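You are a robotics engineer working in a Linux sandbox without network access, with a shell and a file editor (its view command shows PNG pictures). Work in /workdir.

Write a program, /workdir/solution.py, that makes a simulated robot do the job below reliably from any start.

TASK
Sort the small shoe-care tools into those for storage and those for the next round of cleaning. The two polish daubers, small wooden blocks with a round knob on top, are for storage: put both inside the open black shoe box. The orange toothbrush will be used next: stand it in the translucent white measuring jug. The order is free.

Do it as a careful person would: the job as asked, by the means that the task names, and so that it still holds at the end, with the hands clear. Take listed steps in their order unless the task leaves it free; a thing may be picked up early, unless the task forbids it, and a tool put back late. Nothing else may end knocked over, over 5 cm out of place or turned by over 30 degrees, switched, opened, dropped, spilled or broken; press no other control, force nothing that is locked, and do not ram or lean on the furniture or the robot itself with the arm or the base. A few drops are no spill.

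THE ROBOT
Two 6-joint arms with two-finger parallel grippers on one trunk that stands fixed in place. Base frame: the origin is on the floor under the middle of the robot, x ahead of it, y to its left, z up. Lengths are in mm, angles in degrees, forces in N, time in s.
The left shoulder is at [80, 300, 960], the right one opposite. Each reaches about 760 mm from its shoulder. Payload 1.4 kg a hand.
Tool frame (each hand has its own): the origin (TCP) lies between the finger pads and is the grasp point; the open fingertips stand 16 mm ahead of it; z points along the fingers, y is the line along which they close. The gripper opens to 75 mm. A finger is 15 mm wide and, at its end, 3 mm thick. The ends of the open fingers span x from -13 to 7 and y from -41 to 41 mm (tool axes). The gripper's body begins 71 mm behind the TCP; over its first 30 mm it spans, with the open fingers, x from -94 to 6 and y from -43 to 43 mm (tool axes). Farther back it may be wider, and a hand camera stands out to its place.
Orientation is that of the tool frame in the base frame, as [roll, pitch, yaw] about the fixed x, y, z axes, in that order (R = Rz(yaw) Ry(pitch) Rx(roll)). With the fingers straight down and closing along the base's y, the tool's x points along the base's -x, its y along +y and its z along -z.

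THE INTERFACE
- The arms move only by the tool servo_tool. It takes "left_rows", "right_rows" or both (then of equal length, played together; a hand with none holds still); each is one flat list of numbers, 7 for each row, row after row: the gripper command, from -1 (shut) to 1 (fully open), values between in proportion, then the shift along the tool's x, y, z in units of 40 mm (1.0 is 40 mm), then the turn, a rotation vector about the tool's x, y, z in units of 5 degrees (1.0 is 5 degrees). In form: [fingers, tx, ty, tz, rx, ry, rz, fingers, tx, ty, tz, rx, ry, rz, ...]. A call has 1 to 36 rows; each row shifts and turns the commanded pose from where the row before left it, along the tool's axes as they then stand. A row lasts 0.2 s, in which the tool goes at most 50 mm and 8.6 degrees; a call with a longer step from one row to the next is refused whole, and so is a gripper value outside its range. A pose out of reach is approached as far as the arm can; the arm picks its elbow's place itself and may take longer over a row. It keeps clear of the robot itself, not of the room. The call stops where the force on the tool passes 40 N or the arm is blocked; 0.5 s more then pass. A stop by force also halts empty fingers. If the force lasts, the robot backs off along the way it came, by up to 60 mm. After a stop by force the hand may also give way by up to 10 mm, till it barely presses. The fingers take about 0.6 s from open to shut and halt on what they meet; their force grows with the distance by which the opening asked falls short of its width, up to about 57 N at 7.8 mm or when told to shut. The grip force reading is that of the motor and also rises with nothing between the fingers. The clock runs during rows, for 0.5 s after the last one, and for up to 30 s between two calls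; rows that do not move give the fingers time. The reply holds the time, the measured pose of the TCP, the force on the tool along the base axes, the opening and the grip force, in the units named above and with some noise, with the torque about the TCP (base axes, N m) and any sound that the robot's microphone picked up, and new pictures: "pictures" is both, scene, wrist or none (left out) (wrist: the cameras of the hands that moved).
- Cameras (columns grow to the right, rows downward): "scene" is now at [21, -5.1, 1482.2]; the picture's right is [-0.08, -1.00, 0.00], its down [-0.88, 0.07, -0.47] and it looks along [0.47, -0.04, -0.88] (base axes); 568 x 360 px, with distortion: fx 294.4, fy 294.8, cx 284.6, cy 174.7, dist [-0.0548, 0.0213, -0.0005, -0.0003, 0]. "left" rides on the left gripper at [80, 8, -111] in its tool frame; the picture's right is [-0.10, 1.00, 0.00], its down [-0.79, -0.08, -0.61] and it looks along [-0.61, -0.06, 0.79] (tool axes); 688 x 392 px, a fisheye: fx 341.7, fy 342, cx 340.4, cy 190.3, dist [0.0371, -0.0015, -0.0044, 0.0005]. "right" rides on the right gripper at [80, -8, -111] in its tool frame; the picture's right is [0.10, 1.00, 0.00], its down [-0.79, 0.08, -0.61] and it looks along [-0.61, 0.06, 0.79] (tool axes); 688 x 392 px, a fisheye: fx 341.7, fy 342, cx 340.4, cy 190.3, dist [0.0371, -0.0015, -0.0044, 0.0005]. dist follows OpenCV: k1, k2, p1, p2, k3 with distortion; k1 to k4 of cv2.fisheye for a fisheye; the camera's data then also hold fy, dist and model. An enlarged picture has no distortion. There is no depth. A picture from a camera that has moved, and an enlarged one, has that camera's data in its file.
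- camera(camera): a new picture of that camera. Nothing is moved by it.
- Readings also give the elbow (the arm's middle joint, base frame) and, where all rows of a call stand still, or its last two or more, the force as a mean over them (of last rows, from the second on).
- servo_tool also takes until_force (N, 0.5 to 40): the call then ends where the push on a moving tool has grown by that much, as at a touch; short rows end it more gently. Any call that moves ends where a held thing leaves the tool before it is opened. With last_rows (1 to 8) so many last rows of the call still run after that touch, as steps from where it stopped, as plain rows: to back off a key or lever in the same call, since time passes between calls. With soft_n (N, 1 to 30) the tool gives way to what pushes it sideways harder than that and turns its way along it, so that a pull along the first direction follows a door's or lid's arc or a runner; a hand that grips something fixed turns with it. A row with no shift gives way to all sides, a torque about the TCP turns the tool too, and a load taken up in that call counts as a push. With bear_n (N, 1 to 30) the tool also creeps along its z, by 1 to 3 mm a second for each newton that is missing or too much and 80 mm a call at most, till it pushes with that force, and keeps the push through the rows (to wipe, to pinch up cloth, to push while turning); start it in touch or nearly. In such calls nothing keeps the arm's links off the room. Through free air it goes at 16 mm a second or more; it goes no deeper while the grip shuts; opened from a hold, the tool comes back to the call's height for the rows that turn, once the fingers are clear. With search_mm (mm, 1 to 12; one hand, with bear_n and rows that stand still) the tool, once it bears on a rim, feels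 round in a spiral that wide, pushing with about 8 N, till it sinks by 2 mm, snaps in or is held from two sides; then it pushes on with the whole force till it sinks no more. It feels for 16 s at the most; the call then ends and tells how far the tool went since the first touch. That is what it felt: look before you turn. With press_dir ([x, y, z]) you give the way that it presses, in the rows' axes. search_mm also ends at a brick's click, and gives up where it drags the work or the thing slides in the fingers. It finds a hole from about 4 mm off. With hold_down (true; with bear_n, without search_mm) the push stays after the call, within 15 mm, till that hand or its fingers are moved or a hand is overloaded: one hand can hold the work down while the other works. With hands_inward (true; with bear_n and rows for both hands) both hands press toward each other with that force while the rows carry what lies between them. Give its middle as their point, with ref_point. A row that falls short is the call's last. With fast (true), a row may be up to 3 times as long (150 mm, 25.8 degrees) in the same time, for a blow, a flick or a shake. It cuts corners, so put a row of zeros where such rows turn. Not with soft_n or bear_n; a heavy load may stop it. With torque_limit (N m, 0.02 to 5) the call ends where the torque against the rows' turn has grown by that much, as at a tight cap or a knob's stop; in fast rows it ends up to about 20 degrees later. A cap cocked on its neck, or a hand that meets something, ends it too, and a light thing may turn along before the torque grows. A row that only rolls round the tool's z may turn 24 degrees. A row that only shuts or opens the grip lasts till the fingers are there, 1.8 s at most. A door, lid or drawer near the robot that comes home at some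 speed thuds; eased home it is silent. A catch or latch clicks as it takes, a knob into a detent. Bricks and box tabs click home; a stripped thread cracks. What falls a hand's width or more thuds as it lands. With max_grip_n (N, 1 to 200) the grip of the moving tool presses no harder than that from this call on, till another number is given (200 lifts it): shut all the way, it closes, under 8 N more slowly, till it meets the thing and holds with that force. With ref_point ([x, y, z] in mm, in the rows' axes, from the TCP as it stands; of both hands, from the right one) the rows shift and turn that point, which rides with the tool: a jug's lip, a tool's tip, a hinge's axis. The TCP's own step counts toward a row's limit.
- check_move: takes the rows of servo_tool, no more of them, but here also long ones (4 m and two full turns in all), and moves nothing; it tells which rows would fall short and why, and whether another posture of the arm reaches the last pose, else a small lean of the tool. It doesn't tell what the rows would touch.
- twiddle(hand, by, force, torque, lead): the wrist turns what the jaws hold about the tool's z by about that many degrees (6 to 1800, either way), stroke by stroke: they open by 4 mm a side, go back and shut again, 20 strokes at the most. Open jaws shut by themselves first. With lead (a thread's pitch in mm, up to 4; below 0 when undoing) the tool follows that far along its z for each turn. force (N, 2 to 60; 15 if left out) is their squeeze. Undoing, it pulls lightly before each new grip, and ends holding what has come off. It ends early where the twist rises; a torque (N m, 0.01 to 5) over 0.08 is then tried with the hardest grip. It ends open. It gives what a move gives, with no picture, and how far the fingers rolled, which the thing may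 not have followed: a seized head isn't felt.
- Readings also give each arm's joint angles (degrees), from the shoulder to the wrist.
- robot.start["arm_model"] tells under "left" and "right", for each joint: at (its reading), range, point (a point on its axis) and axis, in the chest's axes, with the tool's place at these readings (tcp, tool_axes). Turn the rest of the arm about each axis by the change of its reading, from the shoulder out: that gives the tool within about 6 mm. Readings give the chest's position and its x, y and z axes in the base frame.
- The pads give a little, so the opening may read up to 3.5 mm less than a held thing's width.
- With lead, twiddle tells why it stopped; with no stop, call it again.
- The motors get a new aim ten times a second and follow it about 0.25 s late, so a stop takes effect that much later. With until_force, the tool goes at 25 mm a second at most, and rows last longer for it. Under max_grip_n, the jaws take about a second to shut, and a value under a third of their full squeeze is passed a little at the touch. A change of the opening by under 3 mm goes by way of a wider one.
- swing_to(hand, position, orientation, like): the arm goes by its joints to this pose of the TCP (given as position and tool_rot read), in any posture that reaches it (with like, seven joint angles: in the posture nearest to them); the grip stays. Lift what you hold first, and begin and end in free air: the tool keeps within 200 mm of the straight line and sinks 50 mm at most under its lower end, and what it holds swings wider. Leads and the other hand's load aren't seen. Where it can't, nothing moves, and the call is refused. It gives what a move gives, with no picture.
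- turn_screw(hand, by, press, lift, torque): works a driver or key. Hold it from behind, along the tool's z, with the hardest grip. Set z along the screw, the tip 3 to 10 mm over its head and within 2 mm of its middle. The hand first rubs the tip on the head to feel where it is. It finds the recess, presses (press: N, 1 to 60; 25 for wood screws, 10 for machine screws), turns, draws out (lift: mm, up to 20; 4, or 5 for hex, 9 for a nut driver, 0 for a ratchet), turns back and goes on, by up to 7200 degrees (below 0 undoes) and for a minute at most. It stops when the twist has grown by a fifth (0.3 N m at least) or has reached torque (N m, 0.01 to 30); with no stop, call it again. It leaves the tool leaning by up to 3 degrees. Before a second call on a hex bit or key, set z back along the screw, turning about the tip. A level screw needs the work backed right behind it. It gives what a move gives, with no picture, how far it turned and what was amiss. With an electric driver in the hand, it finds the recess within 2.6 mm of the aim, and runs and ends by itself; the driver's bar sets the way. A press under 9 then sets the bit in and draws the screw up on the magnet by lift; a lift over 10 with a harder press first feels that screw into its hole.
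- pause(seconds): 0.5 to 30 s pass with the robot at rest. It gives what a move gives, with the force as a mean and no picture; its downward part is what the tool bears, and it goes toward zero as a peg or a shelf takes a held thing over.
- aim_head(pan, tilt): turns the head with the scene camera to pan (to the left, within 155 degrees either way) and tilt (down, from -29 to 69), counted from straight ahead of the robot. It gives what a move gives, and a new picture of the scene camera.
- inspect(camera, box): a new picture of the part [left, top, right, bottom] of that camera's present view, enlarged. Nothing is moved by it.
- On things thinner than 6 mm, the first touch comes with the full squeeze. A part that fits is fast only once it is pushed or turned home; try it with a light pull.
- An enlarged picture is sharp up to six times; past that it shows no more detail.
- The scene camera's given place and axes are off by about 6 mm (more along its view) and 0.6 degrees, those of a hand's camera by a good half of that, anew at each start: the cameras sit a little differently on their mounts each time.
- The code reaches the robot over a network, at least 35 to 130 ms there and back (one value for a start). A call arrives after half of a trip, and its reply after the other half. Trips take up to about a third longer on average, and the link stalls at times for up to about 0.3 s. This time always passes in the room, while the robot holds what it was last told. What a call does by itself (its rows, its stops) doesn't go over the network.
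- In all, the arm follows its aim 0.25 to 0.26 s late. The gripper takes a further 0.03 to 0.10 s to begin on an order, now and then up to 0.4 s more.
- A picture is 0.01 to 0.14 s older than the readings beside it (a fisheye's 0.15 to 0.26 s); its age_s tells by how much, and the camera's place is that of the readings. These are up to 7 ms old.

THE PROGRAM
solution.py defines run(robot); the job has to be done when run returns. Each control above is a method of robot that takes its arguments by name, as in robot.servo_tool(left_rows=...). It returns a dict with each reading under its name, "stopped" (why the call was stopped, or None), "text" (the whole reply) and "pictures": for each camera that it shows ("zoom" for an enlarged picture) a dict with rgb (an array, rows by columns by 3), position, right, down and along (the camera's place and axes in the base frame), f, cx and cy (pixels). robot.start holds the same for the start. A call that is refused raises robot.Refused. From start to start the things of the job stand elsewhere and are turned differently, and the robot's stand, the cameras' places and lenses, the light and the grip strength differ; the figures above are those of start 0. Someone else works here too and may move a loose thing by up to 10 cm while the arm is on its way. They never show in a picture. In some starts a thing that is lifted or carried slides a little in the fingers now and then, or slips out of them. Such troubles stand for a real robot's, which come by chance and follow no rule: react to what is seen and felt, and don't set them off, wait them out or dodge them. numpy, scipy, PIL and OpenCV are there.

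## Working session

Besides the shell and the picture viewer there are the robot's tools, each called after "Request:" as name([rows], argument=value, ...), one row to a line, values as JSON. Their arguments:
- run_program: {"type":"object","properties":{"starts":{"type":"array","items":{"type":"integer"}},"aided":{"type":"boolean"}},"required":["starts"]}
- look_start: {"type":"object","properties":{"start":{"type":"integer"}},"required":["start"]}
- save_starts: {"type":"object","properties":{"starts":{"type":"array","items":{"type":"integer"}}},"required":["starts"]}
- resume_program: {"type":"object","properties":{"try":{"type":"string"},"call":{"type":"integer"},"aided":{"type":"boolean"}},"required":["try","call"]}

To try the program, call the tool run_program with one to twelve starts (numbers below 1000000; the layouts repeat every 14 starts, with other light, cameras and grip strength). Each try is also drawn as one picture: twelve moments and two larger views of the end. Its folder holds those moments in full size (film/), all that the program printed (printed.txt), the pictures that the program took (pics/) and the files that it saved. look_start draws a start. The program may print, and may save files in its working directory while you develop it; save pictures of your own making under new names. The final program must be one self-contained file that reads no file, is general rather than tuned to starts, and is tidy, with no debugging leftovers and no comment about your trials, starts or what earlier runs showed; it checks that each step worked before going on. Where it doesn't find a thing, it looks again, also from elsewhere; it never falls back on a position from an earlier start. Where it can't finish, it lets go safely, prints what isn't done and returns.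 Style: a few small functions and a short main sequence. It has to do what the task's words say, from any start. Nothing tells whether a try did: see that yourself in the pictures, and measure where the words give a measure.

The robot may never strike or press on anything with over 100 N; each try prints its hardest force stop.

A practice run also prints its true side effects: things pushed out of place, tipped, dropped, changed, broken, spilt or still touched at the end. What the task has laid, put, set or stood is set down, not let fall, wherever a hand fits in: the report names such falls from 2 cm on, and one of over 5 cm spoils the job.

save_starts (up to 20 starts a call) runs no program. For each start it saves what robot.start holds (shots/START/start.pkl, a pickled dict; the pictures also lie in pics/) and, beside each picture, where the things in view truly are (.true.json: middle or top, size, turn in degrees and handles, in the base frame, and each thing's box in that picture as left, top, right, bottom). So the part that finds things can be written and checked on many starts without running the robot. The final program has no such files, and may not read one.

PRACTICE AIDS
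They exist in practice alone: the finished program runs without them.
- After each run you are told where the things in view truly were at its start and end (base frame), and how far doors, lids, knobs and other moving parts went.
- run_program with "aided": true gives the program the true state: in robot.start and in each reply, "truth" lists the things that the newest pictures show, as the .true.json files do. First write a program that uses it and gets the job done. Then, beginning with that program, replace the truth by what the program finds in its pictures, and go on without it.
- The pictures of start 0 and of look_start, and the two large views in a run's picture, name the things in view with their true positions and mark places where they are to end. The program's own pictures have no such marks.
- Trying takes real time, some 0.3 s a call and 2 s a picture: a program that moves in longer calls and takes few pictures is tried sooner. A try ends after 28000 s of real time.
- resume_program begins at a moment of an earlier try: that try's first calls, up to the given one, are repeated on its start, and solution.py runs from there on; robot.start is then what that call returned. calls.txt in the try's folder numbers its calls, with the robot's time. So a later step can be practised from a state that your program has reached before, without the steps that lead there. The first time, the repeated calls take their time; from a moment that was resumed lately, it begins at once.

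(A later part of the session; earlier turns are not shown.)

Request:
run_program(starts=[150,151,152,153,154,155,156,157,158,159,160,161])

```text
start 150: the program ran to its end; ended at 276 s after 144 calls; force stops 0; side effects: none; picture: runs/018_start150/film.png
truly, at the start (base frame, mm): black polish dauber middle [579.0, 125.0, 790.0], turned -84.0 degrees; shoe box middle [560.0, 340.0, 808.0], turned -90.0 degrees; brown polish dauber middle [701.0, 137.0, 790.0], turned -11.0 degrees; toothbrush middle [561.0, 41.0, 758.0], turned -1.0 degrees; measuring jug middle [640.0, -79.0, 822.0], turned 3.0 degrees; wooden shoe brush middle [765.0, -235.0, 767.0], turned -32.0 degrees; scrubber handle middle [761.0, -71.0, 803.0], turned to 14.9 degrees (shut 0.0, open 80.0); front box flap middle [730.0, 585.0, 954.0], turned to 0.1 degrees (shut -245.0, open 0.0)
truly, at the end (base frame, mm): black polish dauber middle [565.0, 377.0, 794.0], turned -44.0 degrees; shoe box middle [560.0, 340.0, 808.0], turned -90.0 degrees; brown polish dauber middle [578.0, 251.0, 794.0], turned -108.0 degrees; toothbrush middle [636.0, -67.0, 840.0], turned 49.0 degrees; measuring jug middle [640.0, -79.0, 822.0], turned 3.0 degrees; front box flap middle [730.0, 585.0, 954.0], turned to 0.1 degrees (shut -245.0, open 0.0)
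truly, parts that move: scrubber handle turns from 0 (shut) to 80 (open) degrees: 14.9 at the start, 14.9 to 14.9 on the way, 14.9 at the end; front box flap turns from -245 (shut) to 0 (open) degrees: 0.1 at the start, 0.1 to 0.1 on the way, 0.1 at the end; right box flap turns from -255 (shut) to 0 (open) degrees: 0.1 at the start, 0.1 to 0.1 on the way, 0.1 at the end
Done: both daubers are in the box and the toothbrush stands in the jug.

start 151: the program ran to its end; ended at 228 s after 119 calls; force stops 0; side effects: none; picture: runs/018_start151/film.png
truly, at the start (base frame, mm): black polish dauber middle [566.0, 12.0, 790.0], turned -155.0 degrees; shoe box middle [557.0, 267.0, 808.0], turned 67.0 degrees; brown polish dauber middle [649.0, -25.0, 790.0], turned -19.0 degrees; toothbrush middle [628.0, -101.0, 758.0], turned -166.0 degrees; measuring jug middle [558.0, -351.0, 822.0], turned -123.0 degrees; box lid middle [560.0, 620.0, 768.0], turned -90.0 degrees; front box flap middle [730.0, 485.0, 954.0], turned to 0.1 degrees (shut -245.0, open 0.0); wooden shoe brush middle [765.0, -335.0, 767.0], turned -32.0 degrees; scrubber handle middle [761.0, -171.0, 803.0], turned to 14.9 degrees (shut 0.0, open 80.0)
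truly, at the end (base frame, mm): black polish dauber middle [527.0, 193.0, 794.0], turned 99.0 degrees; shoe box middle [557.0, 267.0, 808.0], turned 67.0 degrees; brown polish dauber middle [571.0, 316.0, 794.0], turned 49.0 degrees; toothbrush middle [573.0, -327.0, 835.0], turned 56.0 degrees; measuring jug middle [558.0, -351.0, 822.0], turned -122.0 degrees; front box flap middle [730.0, 485.0, 954.0], turned to 0.1 degrees (shut -245.0, open 0.0)
truly, parts that move: front box flap turns from -245 (shut) to 0 (open) degrees: 0.1 at the start, 0.1 to 0.1 on the way, 0.1 at the end; scrubber handle turns from 0 (shut) to 80 (open) degrees: 14.9 at the start, 14.9 to 14.9 on the way, 14.9 at the end; right box flap turns from -255 (shut) to 0 (open) degrees: 0.1 at the start, 0.1 to 0.1 on the way, 0.1 at the end
Done: both daubers are in the box and the toothbrush stands in the jug.

start 152: the program ran to its end; ended at 253 s after 127 calls; force stops 0; side effects: none; picture: runs/018_start152/film.png
truly, at the start (base frame, mm): black polish dauber middle [617.0, 48.0, 790.0], turned -61.0 degrees; shoe box middle [593.0, 306.0, 808.0], turned 91.0 degrees; brown polish dauber middle [685.0, 73.0, 790.0], turned -152.0 degrees; toothbrush middle [711.0, -47.0, 758.0], turned -173.0 degrees; measuring jug middle [521.0, -281.0, 822.0], turned 166.0 degrees; wooden shoe brush middle [765.0, -285.0, 767.0], turned -32.0 degrees; scrubber handle middle [761.0, -121.0, 803.0], turned to 14.9 degrees (shut 0.0, open 80.0); front box flap middle [730.0, 535.0, 954.0], turned to 0.1 degrees (shut -245.0, open 0.0); box lid middle [560.0, 670.0, 768.0], turned -90.0 degrees
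truly, at the end (base frame, mm): black polish dauber middle [597.0, 251.0, 794.0], turned -46.0 degrees; shoe box middle [593.0, 306.0, 808.0], turned 91.0 degrees; brown polish dauber middle [595.0, 351.0, 794.0], turned -88.0 degrees; toothbrush middle [549.0, -306.0, 843.0], turned -70.0 degrees; measuring jug middle [521.0, -281.0, 822.0], turned 166.0 degrees; front box flap middle [730.0, 535.0, 954.0], turned to 0.1 degrees (shut -245.0, open 0.0)
truly, parts that move: scrubber handle turns from 0 (shut) to 80 (open) degrees: 14.9 at the start, 14.9 to 14.9 on the way, 14.9 at the end; front box flap turns from -245 (shut) to 0 (open) degrees: 0.1 at the start, 0.1 to 0.1 on the way, 0.1 at the end; right box flap turns from -255 (shut) to 0 (open) degrees: 0.1 at the start, 0.1 to 0.1 on the way, 0.1 at the end
Done: both daubers are in the box and the toothbrush stands in the jug.

start 153: the program ran to its end; ended at 188 s after 93 calls; force stops 0; side effects: none; picture: runs/018_start153/film.png
truly, at the start (base frame, mm): black polish dauber middle [510.0, -3.0, 790.0], turned 157.0 degrees; shoe box middle [503.0, 263.0, 808.0], turned 1.0 degrees; brown polish dauber middle [648.0, 49.0, 790.0], turned -53.0 degrees; toothbrush middle [510.0, -155.0, 758.0], turned -180.0 degrees; measuring jug middle [470.0, -372.0, 822.0], turned 96.0 degrees; front box flap middle [680.0, 485.0, 954.0], turned to 0.1 degrees (shut -245.0, open 0.0); box lid middle [510.0, 620.0, 768.0], turned -90.0 degrees; charging lead plug middle [795.0, 281.0, 753.0], turned 165.0 degrees; wooden shoe brush middle [715.0, -335.0, 767.0], turned -32.0 degrees; scrubber handle middle [711.0, -171.0, 803.0], turned to 14.9 degrees (shut 0.0, open 80.0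)
truly, at the end (base frame, mm): black polish dauber middle [489.0, 235.0, 794.0], turned -46.0 degrees; shoe box middle [503.0, 263.0, 808.0], turned 1.0 degrees; brown polish dauber middle [559.0, 257.0, 794.0], turned -47.0 degrees; toothbrush middle [479.0, -371.0, 840.0], turned 71.0 degrees; measuring jug middle [470.0, -372.0, 822.0], turned 96.0 degrees; front box flap middle [680.0, 485.0, 954.0], turned to 0.1 degrees (shut -245.0, open 0.0); box lid middle [510.0, 620.0, 768.0], turned -90.0 degrees
truly, parts that move: front box flap turns from -245 (shut) to 0 (open) degrees: 0.1 at the start, 0.1 to 0.1 on the way, 0.1 at the end; scrubber handle turns from 0 (shut) to 80 (open) degrees: 14.9 at the start, 14.9 to 14.9 on the way, 14.9 at the end; right box flap turns from -255 (shut) to 0 (open) degrees: 0.1 at the start, 0.1 to 0.1 on the way, 0.1 at the end
Done: both daubers are in the box and the toothbrush stands in the jug.

start 154: the program ran to its end; ended at 233 s after 118 calls; force stops 0; side effects: none; picture: runs/018_start154/film.png
truly, at the start (base frame, mm): black polish dauber middle [464.0, -1.0, 790.0], turned -83.0 degrees; shoe box middle [584.0, 243.0, 808.0], turned -79.0 degrees; brown polish dauber middle [686.0, 21.0, 790.0], turned 33.0 degrees; toothbrush middle [518.0, -98.0, 758.0], turned 29.0 degrees; measuring jug middle [553.0, -283.0, 822.0], turned 172.0 degrees; box lid middle [560.0, 620.0, 768.0], turned -90.0 degrees; wooden shoe brush middle [765.0, -335.0, 767.0], turned -32.0 degrees; front box flap middle [730.0, 485.0, 954.0], turned to 0.1 degrees (shut -245.0, open 0.0); scrubber handle middle [761.0, -171.0, 803.0], turned to 14.9 degrees (shut 0.0, open 80.0); white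 scrubber middle [828.0, -205.0, 778.0], turned -27.0 degrees
truly, at the end (base frame, mm): black polish dauber middle [566.0, 247.0, 794.0], turned -17.0 degrees; shoe box middle [584.0, 243.0, 808.0], turned -79.0 degrees; brown polish dauber middle [620.0, 202.0, 794.0], turned -30.0 degrees; toothbrush middle [574.0, -286.0, 835.0], turned 18.0 degrees; measuring jug middle [553.0, -283.0, 822.0], turned 173.0 degrees; front box flap middle [730.0, 485.0, 954.0], turned to 0.1 degrees (shut -245.0, open 0.0)
truly, parts that move: front box flap turns from -245 (shut) to 0 (open) degrees: 0.1 at the start, 0.1 to 0.1 on the way, 0.1 at the end; scrubber handle turns from 0 (shut) to 80 (open) degrees: 14.9 at the start, 14.9 to 14.9 on the way, 14.9 at the end; right box flap turns from -255 (shut) to 0 (open) degrees: 0.1 at the start, 0.1 to 0.1 on the way, 0.1 at the end
Done: both daubers are in the box and the toothbrush stands in the jug.

start 155: the program ran to its end; ended at 177 s after 90 calls; force stops 0; side effects: none; picture: runs/018_start155/film.png
truly, at the start (base frame, mm): black polish dauber middle [475.0, 112.0, 790.0], turned -171.0 degrees; shoe box middle [528.0, 371.0, 808.0], turned 80.0 degrees; brown polish dauber middle [626.0, 121.0, 790.0], turned -107.0 degrees; toothbrush middle [528.0, -21.0, 758.0], turned -174.0 degrees; measuring jug middle [540.0, -249.0, 822.0], turned 179.0 degrees; wooden shoe brush middle [765.0, -235.0, 767.0], turned -32.0 degrees; scrubber handle middle [761.0, -71.0, 803.0], turned to 14.9 degrees (shut 0.0, open 80.0); front box flap middle [730.0, 585.0, 954.0], turned to 0.1 degrees (shut -245.0, open 0.0)
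truly, at the end (base frame, mm): black polish dauber middle [534.0, 391.0, 794.0], turned 124.0 degrees; shoe box middle [528.0, 371.0, 808.0], turned 80.0 degrees; brown polish dauber middle [523.0, 325.0, 794.0], turned 155.0 degrees; toothbrush middle [560.0, -233.0, 840.0], turned 76.0 degrees; measuring jug middle [540.0, -249.0, 822.0], turned 179.0 degrees
truly, parts that move: scrubber handle turns from 0 (shut) to 80 (open) degrees: 14.9 at the start, 14.9 to 14.9 on the way, 14.9 at the end; front box flap turns from -245 (shut) to 0 (open) degrees: 0.1 at the start, 0.1 to 0.1 on the way, 0.1 at the end; right box flap turns from -255 (shut) to 0 (open) degrees: 0.1 at the start, 0.1 to 0.1 on the way, 0.1 at the end
Done: both daubers are in the box and the toothbrush stands in the jug.

start 156: the program ran to its end; ended at 171 s after 89 calls; force stops 0; side effects: none; picture: runs/018_start156/film.png
truly, at the start (base frame, mm): black polish dauber middle [501.0, 69.0, 790.0], turned 166.0 degrees; shoe box middle [593.0, 280.0, 808.0], turned 80.0 degrees; brown polish dauber middle [705.0, -9.0, 790.0], turned -170.0 degrees; toothbrush middle [586.0, -97.0, 758.0], turned 162.0 degrees; measuring jug middle [523.0, -284.0, 822.0], turned 141.0 degrees; wooden shoe brush middle [765.0, -285.0, 767.0], turned -32.0 degrees; scrubber handle middle [761.0, -121.0, 803.0], turned to 14.9 degrees (shut 0.0, open 80.0); front box flap middle [730.0, 535.0, 954.0], turned to 0.1 degrees (shut -245.0, open 0.0); box lid middle [560.0, 670.0, 768.0], turned -90.0 degrees
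truly, at the end (base frame, mm): black polish dauber middle [550.0, 257.0, 794.0], turned -69.0 degrees; shoe box middle [593.0, 280.0, 808.0], turned 80.0 degrees; brown polish dauber middle [621.0, 288.0, 794.0], turned -113.0 degrees; toothbrush middle [536.0, -307.0, 839.0], turned -83.0 degrees; measuring jug middle [523.0, -283.0, 822.0], turned 141.0 degrees; front box flap middle [730.0, 535.0, 954.0], turned to 0.1 degrees (shut -245.0, open 0.0)
truly, parts that move: scrubber handle turns from 0 (shut) to 80 (open) degrees: 14.9 at the start, 14.9 to 14.9 on the way, 14.9 at the end; front box flap turns from -245 (shut) to 0 (open) degrees: 0.1 at the start, 0.1 to 0.1 on the way, 0.1 at the end; right box flap turns from -255 (shut) to 0 (open) degrees: 0.1 at the start, 0.1 to 0.1 on the way, 0.1 at the end
Done: both daubers are in the box and the toothbrush stands in the jug.

start 157: the program ran to its end; ended at 238 s after 131 calls; force stops 0; side effects: none; picture: runs/018_start157/film.png
truly, at the start (base frame, mm): black polish dauber middle [560.0, 116.0, 790.0], turned -59.0 degrees; shoe box middle [565.0, 282.0, 808.0], turned -1.0 degrees; brown polish dauber middle [664.0, 122.0, 790.0], turned -35.0 degrees; toothbrush middle [615.0, -18.0, 758.0], turned 1.0 degrees; measuring jug middle [481.0, -236.0, 822.0], turned 126.0 degrees; wooden shoe brush middle [715.0, -235.0, 767.0], turned -32.0 degrees; scrubber handle middle [711.0, -71.0, 803.0], turned to 14.9 degrees (shut 0.0, open 80.0); front box flap middle [680.0, 585.0, 954.0], turned to 0.1 degrees (shut -245.0, open 0.0); white scrubber middle [778.0, -105.0, 778.0], turned -27.0 degrees; scrubber pad middle [771.0, -101.0, 759.0]; box lid middle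 [510.0, 720.0, 768.0], turned -90.0 degrees
truly, at the end (base frame, mm): black polish dauber middle [507.0, 295.0, 794.0], turned -87.0 degrees; shoe box middle [567.0, 283.0, 808.0], turned -1.0 degrees; brown polish dauber middle [638.0, 287.0, 794.0], turned -46.0 degrees; toothbrush middle [494.0, -244.0, 836.0], turned 68.0 degrees; measuring jug middle [481.0, -236.0, 822.0], turned 126.0 degrees; front box flap middle [680.0, 585.0, 954.0], turned to 0.1 degrees (shut -245.0, open 0.0)
truly, parts that move: scrubber handle turns from 0 (shut) to 80 (open) degrees: 14.9 at the start, 14.9 to 14.9 on the way, 14.9 at the end; front box flap turns from -245 (shut) to 0 (open) degrees: 0.1 at the start, 0.1 to 0.1 on the way, 0.1 at the end; right box flap turns from -255 (shut) to 0 (open) degrees: 0.1 at the start, 0.1 to 0.1 on the way, 0.1 at the end
Done: both daubers are in the box and the toothbrush stands in the jug.

start 158: the program ran to its end; ended at 184 s after 92 calls; force stops 0; side effects: none; picture: runs/018_start158/film.png
truly, at the start (base frame, mm): black polish dauber middle [471.0, 78.0, 790.0], turned 126.0 degrees; shoe box middle [473.0, 325.0, 808.0], turned -94.0 degrees; brown polish dauber middle [637.0, 167.0, 790.0], turned -88.0 degrees; toothbrush middle [470.0, -29.0, 758.0], turned 153.0 degrees; measuring jug middle [470.0, -252.0, 822.0], turned 13.0 degrees; front box flap middle [680.0, 535.0, 954.0], turned to 0.1 degrees (shut -245.0, open 0.0); box lid middle [510.0, 670.0, 768.0], turned -90.0 degrees; charging lead plug middle [795.0, 331.0, 753.0], turned 165.0 degrees; wooden shoe brush middle [715.0, -285.0, 767.0], turned -32.0 degrees
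truly, at the end (base frame, mm): black polish dauber middle [478.0, 351.0, 794.0], turned -36.0 degrees; shoe box middle [473.0, 325.0, 808.0], turned -94.0 degrees; brown polish dauber middle [477.0, 283.0, 794.0], turned 163.0 degrees; toothbrush middle [459.0, -260.0, 835.0], turned -79.0 degrees; measuring jug middle [470.0, -252.0, 822.0], turned 13.0 degrees; front box flap middle [680.0, 535.0, 954.0], turned to 0.1 degrees (shut -245.0, open 0.0)
truly, parts that move: front box flap turns from -245 (shut) to 0 (open) degrees: 0.1 at the start, 0.1 to 0.1 on the way, 0.1 at the end; right box flap turns from -255 (shut) to 0 (open) degrees: 0.1 at the start, 0.1 to 0.1 on the way, 0.1 at the end; scrubber handle turns from 0 (shut) to 80 (open) degrees: 14.9 at the start, 14.9 to 14.9 on the way, 14.9 at the end
Done: both daubers are in the box and the toothbrush stands in the jug.

start 159: the program ran to its end; ended at 304 s after 147 calls; force stops 0; side effects: none; picture: runs/018_start159/film.png
truly, at the start (base frame, mm): black polish dauber middle [534.0, 20.0, 790.0], turned -6.0 degrees; shoe box middle [592.0, 226.0, 808.0], turned -6.0 degrees; brown polish dauber middle [695.0, 71.0, 790.0], turned 52.0 degrees; toothbrush middle [516.0, -33.0, 758.0], turned 6.0 degrees; measuring jug middle [566.0, -191.0, 822.0], turned 65.0 degrees; wooden shoe brush middle [765.0, -285.0, 767.0], turned -32.0 degrees; front box flap middle [730.0, 535.0, 954.0], turned to 0.1 degrees (shut -245.0, open 0.0); box lid middle [560.0, 670.0, 768.0], turned -90.0 degrees; scrubber handle middle [761.0, -121.0, 803.0], turned to 14.9 degrees (shut 0.0, open 80.0)
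truly, at the end (base frame, mm): black polish dauber middle [549.0, 208.0, 794.0], turned 112.0 degrees; shoe box middle [592.0, 226.0, 808.0], turned -6.0 degrees; brown polish dauber middle [680.0, 192.0, 794.0], turned 1.0 degrees; toothbrush middle [560.0, -213.0, 836.0], turned -32.0 degrees; measuring jug middle [566.0, -191.0, 822.0], turned 66.0 degrees; front box flap middle [730.0, 535.0, 954.0], turned to 0.1 degrees (shut -245.0, open 0.0)
truly, parts that move: front box flap turns from -245 (shut) to 0 (open) degrees: 0.1 at the start, 0.1 to 0.1 on the way, 0.1 at the end; scrubber handle turns from 0 (shut) to 80 (open) degrees: 14.9 at the start, 14.9 to 14.9 on the way, 14.9 at the end; right box flap turns from -255 (shut) to 0 (open) degrees: 0.1 at the start, 0.1 to 0.1 on the way, 0.1 at the end
Done: both daubers are in the box and the toothbrush stands in the jug.

start 160: the program ran to its end; ended at 292 s after 144 calls; force stops 0; side effects: none; picture: runs/018_start160/film.png
truly, at the start (base frame, mm): black polish dauber middle [444.0, 24.0, 790.0], turned -87.0 degrees; shoe box middle [567.0, 227.0, 808.0], turned 89.0 degrees; brown polish dauber middle [651.0, 26.0, 790.0], turned 21.0 degrees; toothbrush middle [560.0, -90.0, 758.0], turned -19.0 degrees; measuring jug middle [521.0, -251.0, 822.0], turned 33.0 degrees; wooden shoe brush middle [715.0, -335.0, 767.0], turned -32.0 degrees; front box flap middle [680.0, 485.0, 954.0], turned to 0.1 degrees (shut -245.0, open 0.0); scrubber handle middle [711.0, -171.0, 803.0], turned to 14.9 degrees (shut 0.0, open 80.0); box lid middle [510.0, 620.0, 768.0], turned -90.0 degrees; white scrubber middle [778.0, -205.0, 778.0], turned -27.0 degrees; scrubber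 pad middle [771.0, -201.0, 759.0]; charging lead plug middle [795.0, 281.0, 753.0], turned 165.0 degrees
truly, at the end (base frame, mm): black polish dauber middle [556.0, 208.0, 794.0], turned 149.0 degrees; shoe box middle [567.0, 227.0, 808.0], turned 89.0 degrees; brown polish dauber middle [562.0, 152.0, 794.0], turned -122.0 degrees; toothbrush middle [522.0, -247.0, 840.0], turned 49.0 degrees; measuring jug middle [521.0, -251.0, 822.0], turned 33.0 degrees; front box flap middle [680.0, 485.0, 954.0], turned to 0.1 degrees (shut -245.0, open 0.0); box lid middle [510.0, 620.0, 768.0], turned -90.0 degrees
truly, parts that move: front box flap turns from -245 (shut) to 0 (open) degrees: 0.1 at the start, 0.1 to 0.1 on the way, 0.1 at the end; scrubber handle turns from 0 (shut) to 80 (open) degrees: 14.9 at the start, 14.9 to 14.9 on the way, 14.9 at the end; right box flap turns from -255 (shut) to 0 (open) degrees: 0.1 at the start, 0.1 to 0.1 on the way, 0.1 at the end
Done: both daubers are in the box and the toothbrush stands in the jug.

start 161: the program ran to its end; ended at 224 s after 121 calls; force stops 0; side effects: none; picture: runs/018_start161/film.png
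truly, at the start (base frame, mm): black polish dauber middle [624.0, -47.0, 790.0], turned -54.0 degrees; shoe box middle [610.0, 240.0, 808.0], turned -90.0 degrees; brown polish dauber middle [683.0, 44.0, 790.0], turned 102.0 degrees; toothbrush middle [526.0, -87.0, 758.0], turned -73.0 degrees; measuring jug middle [581.0, -378.0, 822.0], turned -21.0 degrees; box lid middle [610.0, 620.0, 768.0], turned -90.0 degrees; wooden shoe brush middle [815.0, -335.0, 767.0], turned -32.0 degrees; front box flap middle [780.0, 485.0, 954.0], turned to 0.1 degrees (shut -245.0, open 0.0); scrubber handle middle [811.0, -171.0, 803.0], turned to 14.9 degrees (shut 0.0, open 80.0)
truly, at the end (base frame, mm): black polish dauber middle [643.0, 153.0, 794.0], turned -91.0 degrees; shoe box middle [610.0, 240.0, 808.0], turned -90.0 degrees; brown polish dauber middle [608.0, 248.0, 794.0], turned 136.0 degrees; toothbrush middle [581.0, -383.0, 840.0], turned -31.0 degrees; measuring jug middle [581.0, -378.0, 822.0], turned -21.0 degrees
truly, parts that move: front box flap turns from -245 (shut) to 0 (open) degrees: 0.1 at the start, 0.1 to 0.1 on the way, 0.1 at the end; scrubber handle turns from 0 (shut) to 80 (open) degrees: 14.9 at the start, 14.9 to 14.9 on the way, 14.9 at the end; right box flap turns from -255 (shut) to 0 (open) degrees: 0.1 at the start, 0.1 to 0.1 on the way, 0.1 at the end
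Done: both daubers are in the box and the toothbrush stands in the jug.
```

View /workdir/runs/018_start159/film.png

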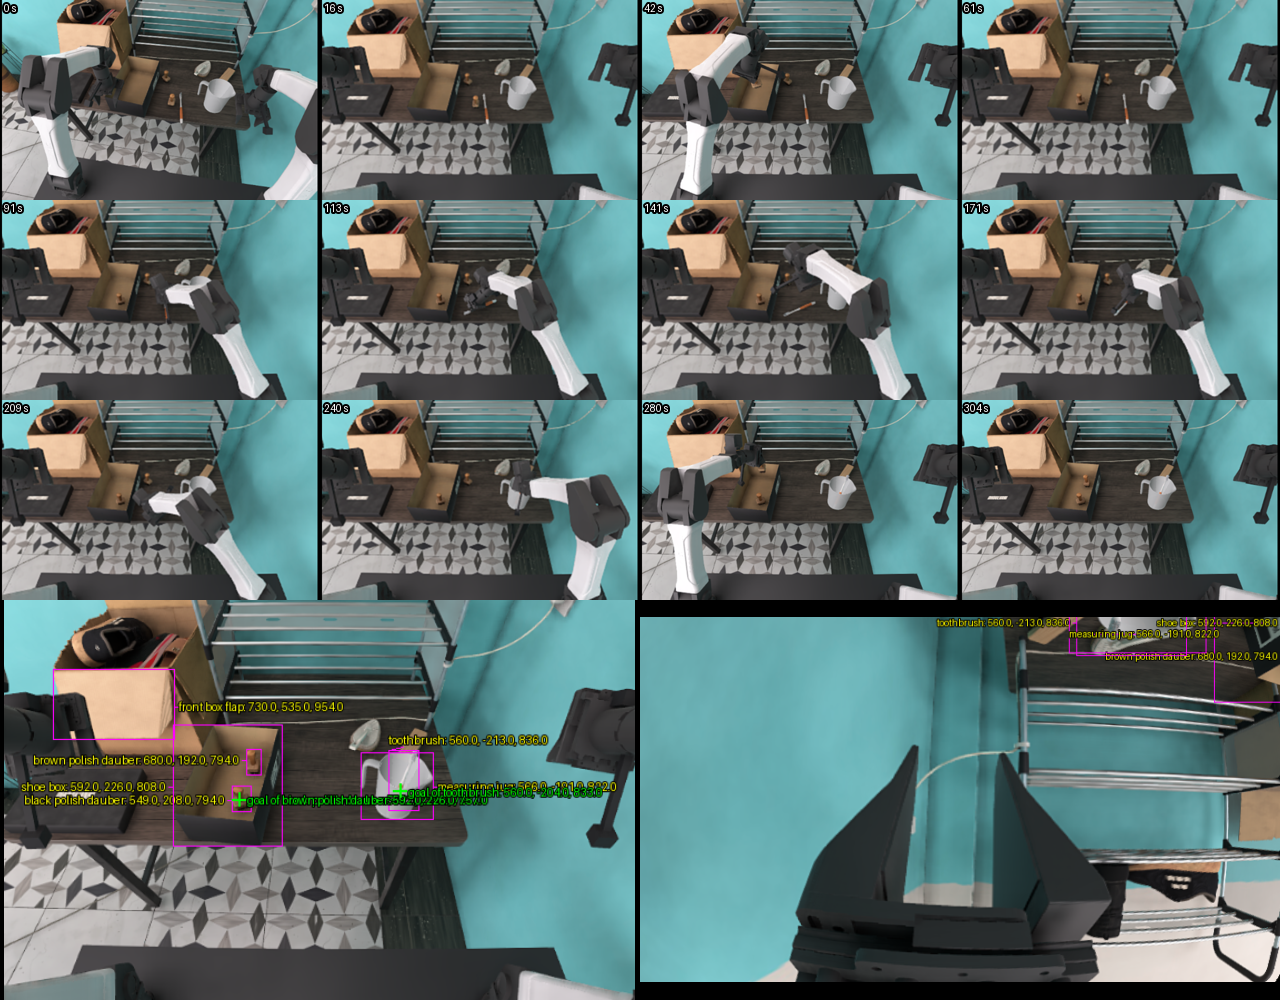

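```bash
cd /workdir && ls runs/018_start159 runs/018_start159/film; awk '{$1="";$2="";$3=""; print}' runs/018_*/calls.txt | sort | uniq -c | sort -rn | head; echo; awk '{$1="";$2="";$3=""; print}' runs/015_start143/calls.txt | sort | uniq -c | sort -rn | head
```

```text
runs/018_start159:
calls.txt
film
film.png
pics
printed.txt
solution.py

runs/018_start159/film:
00_0s.png
01_16s.png
02_42s.png
03_61s.png
04_91s.png
05_113s.png
06_141s.png
07_171s.png
08_209s.png
09_240s.png
10_280s.png
11_304s.png
   1040    servo_tool
    203    inspect
     96    aim_head
     76    camera

    169    servo_tool
     26    inspect
     17    camera
     13    aim_head
```

```bash
cd /workdir && cat > dev/decode.py <<'E'
# per move: hand-camera looks (c), feel-down calls (b), check of the home (A), read from calls.txt
import sys,glob
for d in sorted(sum((glob.glob(p) for p in sys.argv[1:]),[])):
    C=[(float(w[1]),w[3]) for w in map(str.split,open(d+'/calls.txt'))]
    s=''
    for i,(t,n) in enumerate(C):
        dt=t-C[i-1][0] if i else 0
        if n=='aim_head':
            j=i+1
            while j<len(C) and C[j][1]=='inspect': j+=1
            s+='A' if j-i==2 and dt<2.5 and s.split('|')[-1].count('c') and 'A' not in s.split('|')[-1] and any(4.4<C[k][0]-C[k-1][0]<4.9 and C[k+1][0]-C[k][0]<1.9 for k in range(j,min(j+7,len(C)-1))) else '|'
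        elif n=='camera': s+='c'
        elif n=='servo_tool' and 4.4<dt<5.0 and i+2<len(C) and C[i+1][1]==C[i+2][1]=='servo_tool' and C[i+2][0]-t<2.9 and 'c' in s.split('|')[-1]: s+='b'
    print(d[5:],s)
E
python3 dev/decode.py 'runs/018_*' 'runs/016_start6' 'runs/016_start9'
```

```text
016_start6 ||cAb|cAb|ccbbcb|cbbc|cbbc|cbbcAb|cbbcAb|cb|ccAb|
016_start9 ||ccAb|ccAb|c|c|cbbcAb|cbbcAb|c|cbbcb|cbbcAb|c
018_start150 |ccAb|c|ccbbb|ccbbAb|ccAb|
018_start151 |cc||cAb|ccbb|ccbbAb|c
018_start152 |cAb|cAb|c|cbbb|cbbAb|
018_start153 |cAb|cAb|cbbAb|c
018_start154 |ccAb|cAb|cbbb|cbbAb|c
018_start155 |ccAb|cAb|ccbbAb|c
018_start156 |ccAb|cbAb|cbbAb|
018_start157 |ccAb|ccAb|cbbb|ccbbAb|
018_start158 |ccAb|cAb|ccbbAb|
018_start159 |cc||ccbbbb|cbbb|cbb||cAb|
018_start160 |ccAb|ccbbb|cbbAb|cb|ccAb|
018_start161 |ccAb|cbbAb|ccb|ccAb|
```

Request:
run_program(starts=[162,163,164,165,166,167,168,169,170,171,172,173])

```text
start 162: the program ran to its end; ended at 231 s after 114 calls; force stops 0; side effects: black polish dauber was let fall 3 cm into its place; picture: runs/019_start162/film.png
truly, at the start (base frame, mm): black polish dauber middle [644.0, -36.0, 790.0], turned 156.0 degrees; shoe box middle [512.0, 261.0, 808.0], turned -91.0 degrees; brown polish dauber middle [664.0, 31.0, 790.0], turned 67.0 degrees; toothbrush middle [512.0, -102.0, 758.0], turned 26.0 degrees; measuring jug middle [518.0, -357.0, 822.0], turned -43.0 degrees; box lid middle [560.0, 620.0, 768.0], turned -90.0 degrees; front box flap middle [730.0, 485.0, 954.0], turned to 0.1 degrees (shut -245.0, open 0.0); wooden shoe brush middle [765.0, -335.0, 767.0], turned -32.0 degrees; scrubber handle middle [761.0, -171.0, 803.0], turned to 14.9 degrees (shut 0.0, open 80.0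)
truly, at the end (base frame, mm): black polish dauber middle [714.0, -103.0, 767.0], turned -93.0 degrees; shoe box middle [512.0, 261.0, 808.0], turned -91.0 degrees; brown polish dauber middle [522.0, 217.0, 794.0], turned -19.0 degrees; toothbrush middle [524.0, -346.0, 840.0], turned 7.0 degrees; measuring jug middle [518.0, -357.0, 822.0], turned -43.0 degrees; front box flap middle [730.0, 485.0, 954.0], turned to 0.1 degrees (shut -245.0, open 0.0)
truly, parts that move: front box flap turns from -245 (shut) to 0 (open) degrees: 0.1 at the start, 0.1 to 0.1 on the way, 0.1 at the end; scrubber handle turns from 0 (shut) to 80 (open) degrees: 14.9 at the start, 14.9 to 14.9 on the way, 14.9 at the end; right box flap turns from -255 (shut) to 0 (open) degrees: 0.1 at the start, 0.1 to 0.1 on the way, 0.1 at the end
Not done: 1 of 2 daubers seen in the box, the toothbrush seen in the jug, 1 of the tools still on the table.

start 163: the program ran to its end; ended at 327 s after 172 calls; force stops 0; side effects: none; picture: runs/019_start163/film.png
truly, at the start (base frame, mm): black polish dauber middle [571.0, -10.0, 790.0], turned -91.0 degrees; shoe box middle [530.0, 310.0, 808.0], turned -76.0 degrees; brown polish dauber middle [646.0, 7.0, 790.0], turned 162.0 degrees; toothbrush middle [518.0, 19.0, 758.0], turned -91.0 degrees; measuring jug middle [524.0, -312.0, 822.0], turned -83.0 degrees; wooden shoe brush middle [715.0, -285.0, 767.0], turned -32.0 degrees; scrubber handle middle [711.0, -121.0, 803.0], turned to 14.9 degrees (shut 0.0, open 80.0); front box flap middle [680.0, 535.0, 954.0], turned to 0.1 degrees (shut -245.0, open 0.0); box lid middle [510.0, 670.0, 768.0], turned -90.0 degrees; white scrubber middle [778.0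, -155.0, 778.0], turned -27.0 degrees; scrubber pad middle [771.0, -151.0, 759.0]; charging lead plug middle [795.0, 331.0, 753.0], turned 165.0 degrees
truly, at the end (base frame, mm): black polish dauber middle [527.0, 364.0, 794.0], turned 32.0 degrees; shoe box middle [530.0, 310.0, 808.0], turned -76.0 degrees; brown polish dauber middle [552.0, 275.0, 794.0], turned 103.0 degrees; toothbrush middle [553.0, -352.0, 839.0], turned -67.0 degrees; measuring jug middle [552.0, -353.0, 822.0], turned -78.0 degrees; front box flap middle [680.0, 535.0, 954.0], turned to 0.1 degrees (shut -245.0, open 0.0)
truly, parts that move: scrubber handle turns from 0 (shut) to 80 (open) degrees: 14.9 at the start, 14.9 to 14.9 on the way, 14.9 at the end; front box flap turns from -245 (shut) to 0 (open) degrees: 0.1 at the start, 0.1 to 0.1 on the way, 0.1 at the end; right box flap turns from -255 (shut) to 0 (open) degrees: 0.1 at the start, 0.1 to 0.1 on the way, 0.1 at the end
Done: both daubers are in the box and the toothbrush stands in the jug.

start 164: the program ran to its end; ended at 235 s after 121 calls; force stops 0; side effects: none; picture: runs/019_start164/film.png
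truly, at the start (base frame, mm): black polish dauber middle [579.0, 125.0, 790.0], turned -84.0 degrees; shoe box middle [560.0, 340.0, 808.0], turned -90.0 degrees; brown polish dauber middle [701.0, 137.0, 790.0], turned -11.0 degrees; toothbrush middle [561.0, 41.0, 758.0], turned -1.0 degrees; measuring jug middle [640.0, -79.0, 822.0], turned 3.0 degrees; wooden shoe brush middle [765.0, -235.0, 767.0], turned -32.0 degrees; scrubber handle middle [761.0, -71.0, 803.0], turned to 14.9 degrees (shut 0.0, open 80.0); front box flap middle [730.0, 585.0, 954.0], turned to 0.1 degrees (shut -245.0, open 0.0)
truly, at the end (base frame, mm): black polish dauber middle [561.0, 385.0, 794.0], turned -59.0 degrees; shoe box middle [560.0, 340.0, 808.0], turned -90.0 degrees; brown polish dauber middle [559.0, 276.0, 794.0], turned -121.0 degrees; toothbrush middle [646.0, -71.0, 842.0], turned 22.0 degrees; measuring jug middle [640.0, -79.0, 822.0], turned 3.0 degrees; front box flap middle [730.0, 585.0, 954.0], turned to 0.1 degrees (shut -245.0, open 0.0)
truly, parts that move: scrubber handle turns from 0 (shut) to 80 (open) degrees: 14.9 at the start, 14.9 to 14.9 on the way, 14.9 at the end; front box flap turns from -245 (shut) to 0 (open) degrees: 0.1 at the start, 0.1 to 0.1 on the way, 0.1 at the end; right box flap turns from -255 (shut) to 0 (open) degrees: 0.1 at the start, 0.1 to 0.1 on the way, 0.1 at the end
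Done: both daubers are in the box and the toothbrush stands in the jug.

start 165: the program ran to its end; ended at 229 s after 127 calls; force stops 0; side effects: none; picture: runs/019_start165/film.png
truly, at the start (base frame, mm): black polish dauber middle [566.0, 12.0, 790.0], turned -155.0 degrees; shoe box middle [557.0, 267.0, 808.0], turned 67.0 degrees; brown polish dauber middle [649.0, -25.0, 790.0], turned -19.0 degrees; toothbrush middle [628.0, -101.0, 758.0], turned -166.0 degrees; measuring jug middle [558.0, -351.0, 822.0], turned -123.0 degrees; box lid middle [560.0, 620.0, 768.0], turned -90.0 degrees; front box flap middle [730.0, 485.0, 954.0], turned to 0.1 degrees (shut -245.0, open 0.0); wooden shoe brush middle [765.0, -335.0, 767.0], turned -32.0 degrees; scrubber handle middle [761.0, -171.0, 803.0], turned to 14.9 degrees (shut 0.0, open 80.0); white scrubber middle [828.0, -205.0, 778.0], turned -27.0 degrees
truly, at the end (base frame, mm): black polish dauber middle [530.0, 196.0, 794.0], turned -98.0 degrees; shoe box middle [557.0, 267.0, 808.0], turned 67.0 degrees; brown polish dauber middle [579.0, 314.0, 794.0], turned 48.0 degrees; toothbrush middle [571.0, -353.0, 840.0], turned -71.0 degrees; measuring jug middle [558.0, -351.0, 822.0], turned -122.0 degrees; front box flap middle [730.0, 485.0, 954.0], turned to 0.1 degrees (shut -245.0, open 0.0)
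truly, parts that move: front box flap turns from -245 (shut) to 0 (open) degrees: 0.1 at the start, 0.1 to 0.1 on the way, 0.1 at the end; scrubber handle turns from 0 (shut) to 80 (open) degrees: 14.9 at the start, 14.9 to 14.9 on the way, 14.9 at the end; right box flap turns from -255 (shut) to 0 (open) degrees: 0.1 at the start, 0.1 to 0.1 on the way, 0.1 at the end
Done: both daubers are in the box and the toothbrush stands in the jug.

start 166: the program ran to its end; ended at 271 s after 139 calls; force stops 0; side effects: none; picture: runs/019_start166/film.png
truly, at the start (base frame, mm): black polish dauber middle [617.0, 48.0, 790.0], turned -61.0 degrees; shoe box middle [593.0, 306.0, 808.0], turned 91.0 degrees; brown polish dauber middle [685.0, 73.0, 790.0], turned -152.0 degrees; toothbrush middle [711.0, -47.0, 758.0], turned -173.0 degrees; measuring jug middle [521.0, -281.0, 822.0], turned 166.0 degrees; wooden shoe brush middle [765.0, -285.0, 767.0], turned -32.0 degrees; front box flap middle [730.0, 535.0, 954.0], turned to 0.1 degrees (shut -245.0, open 0.0); scrubber handle middle [761.0, -121.0, 803.0], turned to 14.9 degrees (shut 0.0, open 80.0); box lid middle [560.0, 670.0, 768.0], turned -90.0 degrees
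truly, at the end (base frame, mm): black polish dauber middle [575.0, 297.0, 794.0], turned -48.0 degrees; shoe box middle [593.0, 306.0, 808.0], turned 91.0 degrees; brown polish dauber middle [595.0, 350.0, 794.0], turned -86.0 degrees; toothbrush middle [538.0, -299.0, 839.0], turned -81.0 degrees; measuring jug middle [521.0, -281.0, 822.0], turned 166.0 degrees; front box flap middle [730.0, 535.0, 954.0], turned to 0.1 degrees (shut -245.0, open 0.0)
truly, parts that move: front box flap turns from -245 (shut) to 0 (open) degrees: 0.1 at the start, 0.1 to 0.1 on the way, 0.1 at the end; scrubber handle turns from 0 (shut) to 80 (open) degrees: 14.9 at the start, 14.9 to 14.9 on the way, 14.9 at the end; right box flap turns from -255 (shut) to 0 (open) degrees: 0.1 at the start, 0.1 to 0.1 on the way, 0.1 at the end
Done: both daubers are in the box and the toothbrush stands in the jug.

start 167: the program ran to its end; ended at 170 s after 89 calls; force stops 0; side effects: none; picture: runs/019_start167/film.png
truly, at the start (base frame, mm): black polish dauber middle [510.0, -3.0, 790.0], turned 157.0 degrees; shoe box middle [503.0, 263.0, 808.0], turned 1.0 degrees; brown polish dauber middle [648.0, 49.0, 790.0], turned -53.0 degrees; toothbrush middle [510.0, -155.0, 758.0], turned -180.0 degrees; measuring jug middle [470.0, -372.0, 822.0], turned 96.0 degrees; front box flap middle [680.0, 485.0, 954.0], turned to 0.1 degrees (shut -245.0, open 0.0); box lid middle [510.0, 620.0, 768.0], turned -90.0 degrees; charging lead plug middle [795.0, 281.0, 753.0], turned 165.0 degrees; wooden shoe brush middle [715.0, -335.0, 767.0], turned -32.0 degrees; scrubber handle middle [711.0, -171.0, 803.0], turned to 14.9 degrees (shut 0.0, open 80.0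)
truly, at the end (base frame, mm): black polish dauber middle [475.0, 267.0, 794.0], turned 75.0 degrees; shoe box middle [503.0, 263.0, 808.0], turned 1.0 degrees; brown polish dauber middle [552.0, 267.0, 794.0], turned -45.0 degrees; toothbrush middle [470.0, -401.0, 838.0], turned -108.0 degrees; measuring jug middle [470.0, -372.0, 822.0], turned 96.0 degrees; front box flap middle [680.0, 485.0, 954.0], turned to 0.1 degrees (shut -245.0, open 0.0); box lid middle [510.0, 620.0, 768.0], turned -90.0 degrees
truly, parts that move: front box flap turns from -245 (shut) to 0 (open) degrees: 0.1 at the start, 0.1 to 0.1 on the way, 0.1 at the end; scrubber handle turns from 0 (shut) to 80 (open) degrees: 14.9 at the start, 14.9 to 14.9 on the way, 14.9 at the end; right box flap turns from -255 (shut) to 0 (open) degrees: 0.1 at the start, 0.1 to 0.1 on the way, 0.1 at the end
Done: both daubers are in the box and the toothbrush stands in the jug.

start 168: the program ran to its end; ended at 233 s after 124 calls; force stops 0; side effects: none; picture: runs/019_start168/film.png
truly, at the start (base frame, mm): black polish dauber middle [464.0, -1.0, 790.0], turned -83.0 degrees; shoe box middle [584.0, 243.0, 808.0], turned -79.0 degrees; brown polish dauber middle [686.0, 21.0, 790.0], turned 33.0 degrees; toothbrush middle [518.0, -98.0, 758.0], turned 29.0 degrees; measuring jug middle [553.0, -283.0, 822.0], turned 172.0 degrees; box lid middle [560.0, 620.0, 768.0], turned -90.0 degrees; front box flap middle [730.0, 485.0, 954.0], turned to 0.1 degrees (shut -245.0, open 0.0); wooden shoe brush middle [765.0, -335.0, 767.0], turned -32.0 degrees; scrubber handle middle [761.0, -171.0, 803.0], turned to 14.9 degrees (shut 0.0, open 80.0)
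truly, at the end (base frame, mm): black polish dauber middle [574.0, 236.0, 794.0], turned -79.0 degrees; shoe box middle [584.0, 243.0, 808.0], turned -79.0 degrees; brown polish dauber middle [622.0, 176.0, 794.0], turned -33.0 degrees; toothbrush middle [574.0, -287.0, 836.0], turned -60.0 degrees; measuring jug middle [553.0, -283.0, 822.0], turned 172.0 degrees; front box flap middle [730.0, 485.0, 954.0], turned to 0.1 degrees (shut -245.0, open 0.0)
truly, parts that move: front box flap turns from -245 (shut) to 0 (open) degrees: 0.1 at the start, 0.1 to 0.1 on the way, 0.1 at the end; scrubber handle turns from 0 (shut) to 80 (open) degrees: 14.9 at the start, 14.9 to 14.9 on the way, 14.9 at the end; right box flap turns from -255 (shut) to 0 (open) degrees: 0.1 at the start, 0.1 to 0.1 on the way, 0.1 at the end
Done: both daubers are in the box and the toothbrush stands in the jug.

start 169: the program ran to its end; ended at 530 s after 258 calls; force stops 0; side effects: none; picture: runs/019_start169/film.png
truly, at the start (base frame, mm): black polish dauber middle [475.0, 112.0, 790.0], turned -171.0 degrees; shoe box middle [528.0, 371.0, 808.0], turned 80.0 degrees; brown polish dauber middle [626.0, 121.0, 790.0], turned -107.0 degrees; toothbrush middle [528.0, -21.0, 758.0], turned -174.0 degrees; measuring jug middle [540.0, -249.0, 822.0], turned 179.0 degrees; wooden shoe brush middle [765.0, -235.0, 767.0], turned -32.0 degrees; scrubber handle middle [761.0, -71.0, 803.0], turned to 14.9 degrees (shut 0.0, open 80.0); front box flap middle [730.0, 585.0, 954.0], turned to 0.1 degrees (shut -245.0, open 0.0)
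truly, at the end (base frame, mm): black polish dauber middle [520.0, 406.0, 794.0], turned 139.0 degrees; shoe box middle [528.0, 371.0, 808.0], turned 80.0 degrees; brown polish dauber middle [534.0, 336.0, 794.0], turned 156.0 degrees; toothbrush middle [561.0, -255.0, 834.0], turned -65.0 degrees; measuring jug middle [540.0, -249.0, 822.0], turned 179.0 degrees; front box flap middle [730.0, 585.0, 954.0], turned to 0.1 degrees (shut -245.0, open 0.0)
truly, parts that move: scrubber handle turns from 0 (shut) to 80 (open) degrees: 14.9 at the start, 14.9 to 14.9 on the way, 14.9 at the end; front box flap turns from -245 (shut) to 0 (open) degrees: 0.1 at the start, 0.1 to 0.1 on the way, 0.1 at the end; right box flap turns from -255 (shut) to 0 (open) degrees: 0.1 at the start, 0.1 to 0.1 on the way, 0.1 at the end
Done: both daubers are in the box and the toothbrush stands in the jug.

start 170: the program ran to its end; ended at 165 s after 90 calls; force stops 0; side effects: none; picture: runs/019_start170/film.png
truly, at the start (base frame, mm): black polish dauber middle [501.0, 69.0, 790.0], turned 166.0 degrees; shoe box middle [593.0, 280.0, 808.0], turned 80.0 degrees; brown polish dauber middle [705.0, -9.0, 790.0], turned -170.0 degrees; toothbrush middle [586.0, -97.0, 758.0], turned 162.0 degrees; measuring jug middle [523.0, -284.0, 822.0], turned 141.0 degrees; wooden shoe brush middle [765.0, -285.0, 767.0], turned -32.0 degrees; scrubber handle middle [761.0, -121.0, 803.0], turned to 14.9 degrees (shut 0.0, open 80.0); front box flap middle [730.0, 535.0, 954.0], turned to 0.1 degrees (shut -245.0, open 0.0); box lid middle [560.0, 670.0, 768.0], turned -90.0 degrees
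truly, at the end (base frame, mm): black polish dauber middle [586.0, 256.0, 794.0], turned 115.0 degrees; shoe box middle [593.0, 280.0, 808.0], turned 80.0 degrees; brown polish dauber middle [642.0, 302.0, 794.0], turned -111.0 degrees; toothbrush middle [537.0, -304.0, 838.0], turned -84.0 degrees; measuring jug middle [523.0, -284.0, 822.0], turned 141.0 degrees; front box flap middle [730.0, 535.0, 954.0], turned to 0.1 degrees (shut -245.0, open 0.0)
truly, parts that move: scrubber handle turns from 0 (shut) to 80 (open) degrees: 14.9 at the start, 14.9 to 14.9 on the way, 14.9 at the end; front box flap turns from -245 (shut) to 0 (open) degrees: 0.1 at the start, 0.1 to 0.1 on the way, 0.1 at the end; right box flap turns from -255 (shut) to 0 (open) degrees: 0.1 at the start, 0.1 to 0.1 on the way, 0.1 at the end
Done: both daubers are in the box and the toothbrush stands in the jug.

start 171: the program ran to its end; ended at 301 s after 153 calls; force stops 1, the hardest at 40 N; side effects: none; picture: runs/019_start171/film.png
truly, at the start (base frame, mm): black polish dauber middle [560.0, 116.0, 790.0], turned -59.0 degrees; shoe box middle [565.0, 282.0, 808.0], turned -1.0 degrees; brown polish dauber middle [664.0, 122.0, 790.0], turned -35.0 degrees; toothbrush middle [615.0, -18.0, 758.0], turned 1.0 degrees; measuring jug middle [482.0, -236.0, 822.0], turned 126.0 degrees; wooden shoe brush middle [715.0, -235.0, 767.0], turned -32.0 degrees; scrubber handle middle [711.0, -71.0, 803.0], turned to 14.9 degrees (shut 0.0, open 80.0); front box flap middle [680.0, 585.0, 954.0], turned to 0.1 degrees (shut -245.0, open 0.0); white scrubber middle [778.0, -105.0, 778.0], turned -27.0 degrees; scrubber pad middle [771.0, -101.0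, 759.0]; box lid middle [510.0, 720.0, 768.0], turned -90.0 degrees
truly, at the end (base frame, mm): black polish dauber middle [497.0, 284.0, 794.0], turned -102.0 degrees; shoe box middle [565.0, 282.0, 808.0], turned -1.0 degrees; brown polish dauber middle [630.0, 273.0, 794.0], turned -58.0 degrees; toothbrush middle [510.0, -250.0, 841.0], turned -13.0 degrees; measuring jug middle [482.0, -236.0, 822.0], turned 126.0 degrees; front box flap middle [680.0, 585.0, 954.0], turned to 0.1 degrees (shut -245.0, open 0.0)
truly, parts that move: scrubber handle turns from 0 (shut) to 80 (open) degrees: 14.9 at the start, 14.9 to 14.9 on the way, 14.9 at the end; front box flap turns from -245 (shut) to 0 (open) degrees: 0.1 at the start, 0.1 to 0.1 on the way, 0.1 at the end; right box flap turns from -255 (shut) to 0 (open) degrees: 0.1 at the start, 0.1 to 0.1 on the way, 0.1 at the end
Done: both daubers are in the box and the toothbrush stands in the jug.

start 172: the program ran to its end; ended at 198 s after 93 calls; force stops 0; side effects: toothbrush is still touched; toothbrush was dropped, not set down; picture: runs/019_start172/film.png
truly, at the start (base frame, mm): black polish dauber middle [471.0, 78.0, 790.0], turned 126.0 degrees; shoe box middle [473.0, 325.0, 808.0], turned -94.0 degrees; brown polish dauber middle [637.0, 167.0, 790.0], turned -88.0 degrees; toothbrush middle [470.0, -29.0, 758.0], turned 153.0 degrees; measuring jug middle [470.0, -252.0, 822.0], turned 13.0 degrees; front box flap middle [680.0, 535.0, 954.0], turned to 0.1 degrees (shut -245.0, open 0.0); box lid middle [510.0, 670.0, 768.0], turned -90.0 degrees; wooden shoe brush middle [715.0, -285.0, 767.0], turned -32.0 degrees; scrubber handle middle [711.0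, -121.0, 803.0], turned to 14.9 degrees (shut 0.0, open 80.0)
truly, at the end (base frame, mm): black polish dauber middle [472.0, 355.0, 794.0], turned 174.0 degrees; shoe box middle [473.0, 325.0, 808.0], turned -94.0 degrees; brown polish dauber middle [473.0, 281.0, 794.0], turned 162.0 degrees; toothbrush middle [164.0, -32.0, 105.0], turned 117.0 degrees; measuring jug middle [470.0, -252.0, 822.0], turned 13.0 degrees; front box flap middle [680.0, 535.0, 954.0], turned to 0.1 degrees (shut -245.0, open 0.0)
truly, parts that move: front box flap turns from -245 (shut) to 0 (open) degrees: 0.1 at the start, 0.1 to 0.1 on the way, 0.1 at the end; scrubber handle turns from 0 (shut) to 80 (open) degrees: 14.9 at the start, 14.9 to 14.9 on the way, 14.9 at the end; right box flap turns from -255 (shut) to 0 (open) degrees: 0.1 at the start, 0.1 to 0.1 on the way, 0.1 at the end
Not done: 2 of 2 daubers seen in the box, the toothbrush not seen in the jug, 0 of the tools still on the table.

start 173: the program ran to its end; ended at 394 s after 197 calls; force stops 1, the hardest at 40 N; side effects: none; picture: runs/019_start173/film.png
truly, at the start (base frame, mm): black polish dauber middle [534.0, 20.0, 790.0], turned -6.0 degrees; shoe box middle [592.0, 226.0, 808.0], turned -6.0 degrees; brown polish dauber middle [695.0, 71.0, 790.0], turned 52.0 degrees; toothbrush middle [516.0, -33.0, 758.0], turned 6.0 degrees; measuring jug middle [566.0, -191.0, 822.0], turned 65.0 degrees; wooden shoe brush middle [765.0, -285.0, 767.0], turned -32.0 degrees; front box flap middle [730.0, 535.0, 954.0], turned to 0.1 degrees (shut -245.0, open 0.0); box lid middle [560.0, 670.0, 768.0], turned -90.0 degrees; scrubber handle middle [761.0, -121.0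, 803.0], turned to 14.9 degrees (shut 0.0, open 80.0)
truly, at the end (base frame, mm): black polish dauber middle [615.0, 220.0, 794.0], turned 11.0 degrees; shoe box middle [592.0, 226.0, 808.0], turned -6.0 degrees; brown polish dauber middle [677.0, 249.0, 794.0], turned 63.0 degrees; toothbrush middle [572.0, -192.0, 840.0], turned 42.0 degrees; measuring jug middle [566.0, -191.0, 822.0], turned 66.0 degrees; front box flap middle [730.0, 535.0, 954.0], turned to 0.1 degrees (shut -245.0, open 0.0)
truly, parts that move: front box flap turns from -245 (shut) to 0 (open) degrees: 0.1 at the start, 0.1 to 0.1 on the way, 0.1 at the end; scrubber handle turns from 0 (shut) to 80 (open) degrees: 14.9 at the start, 14.9 to 14.9 on the way, 14.9 at the end; right box flap turns from -255 (shut) to 0 (open) degrees: 0.1 at the start, 0.1 to 0.1 on the way, 0.1 at the end
Done: both daubers are in the box and the toothbrush stands in the jug.
```

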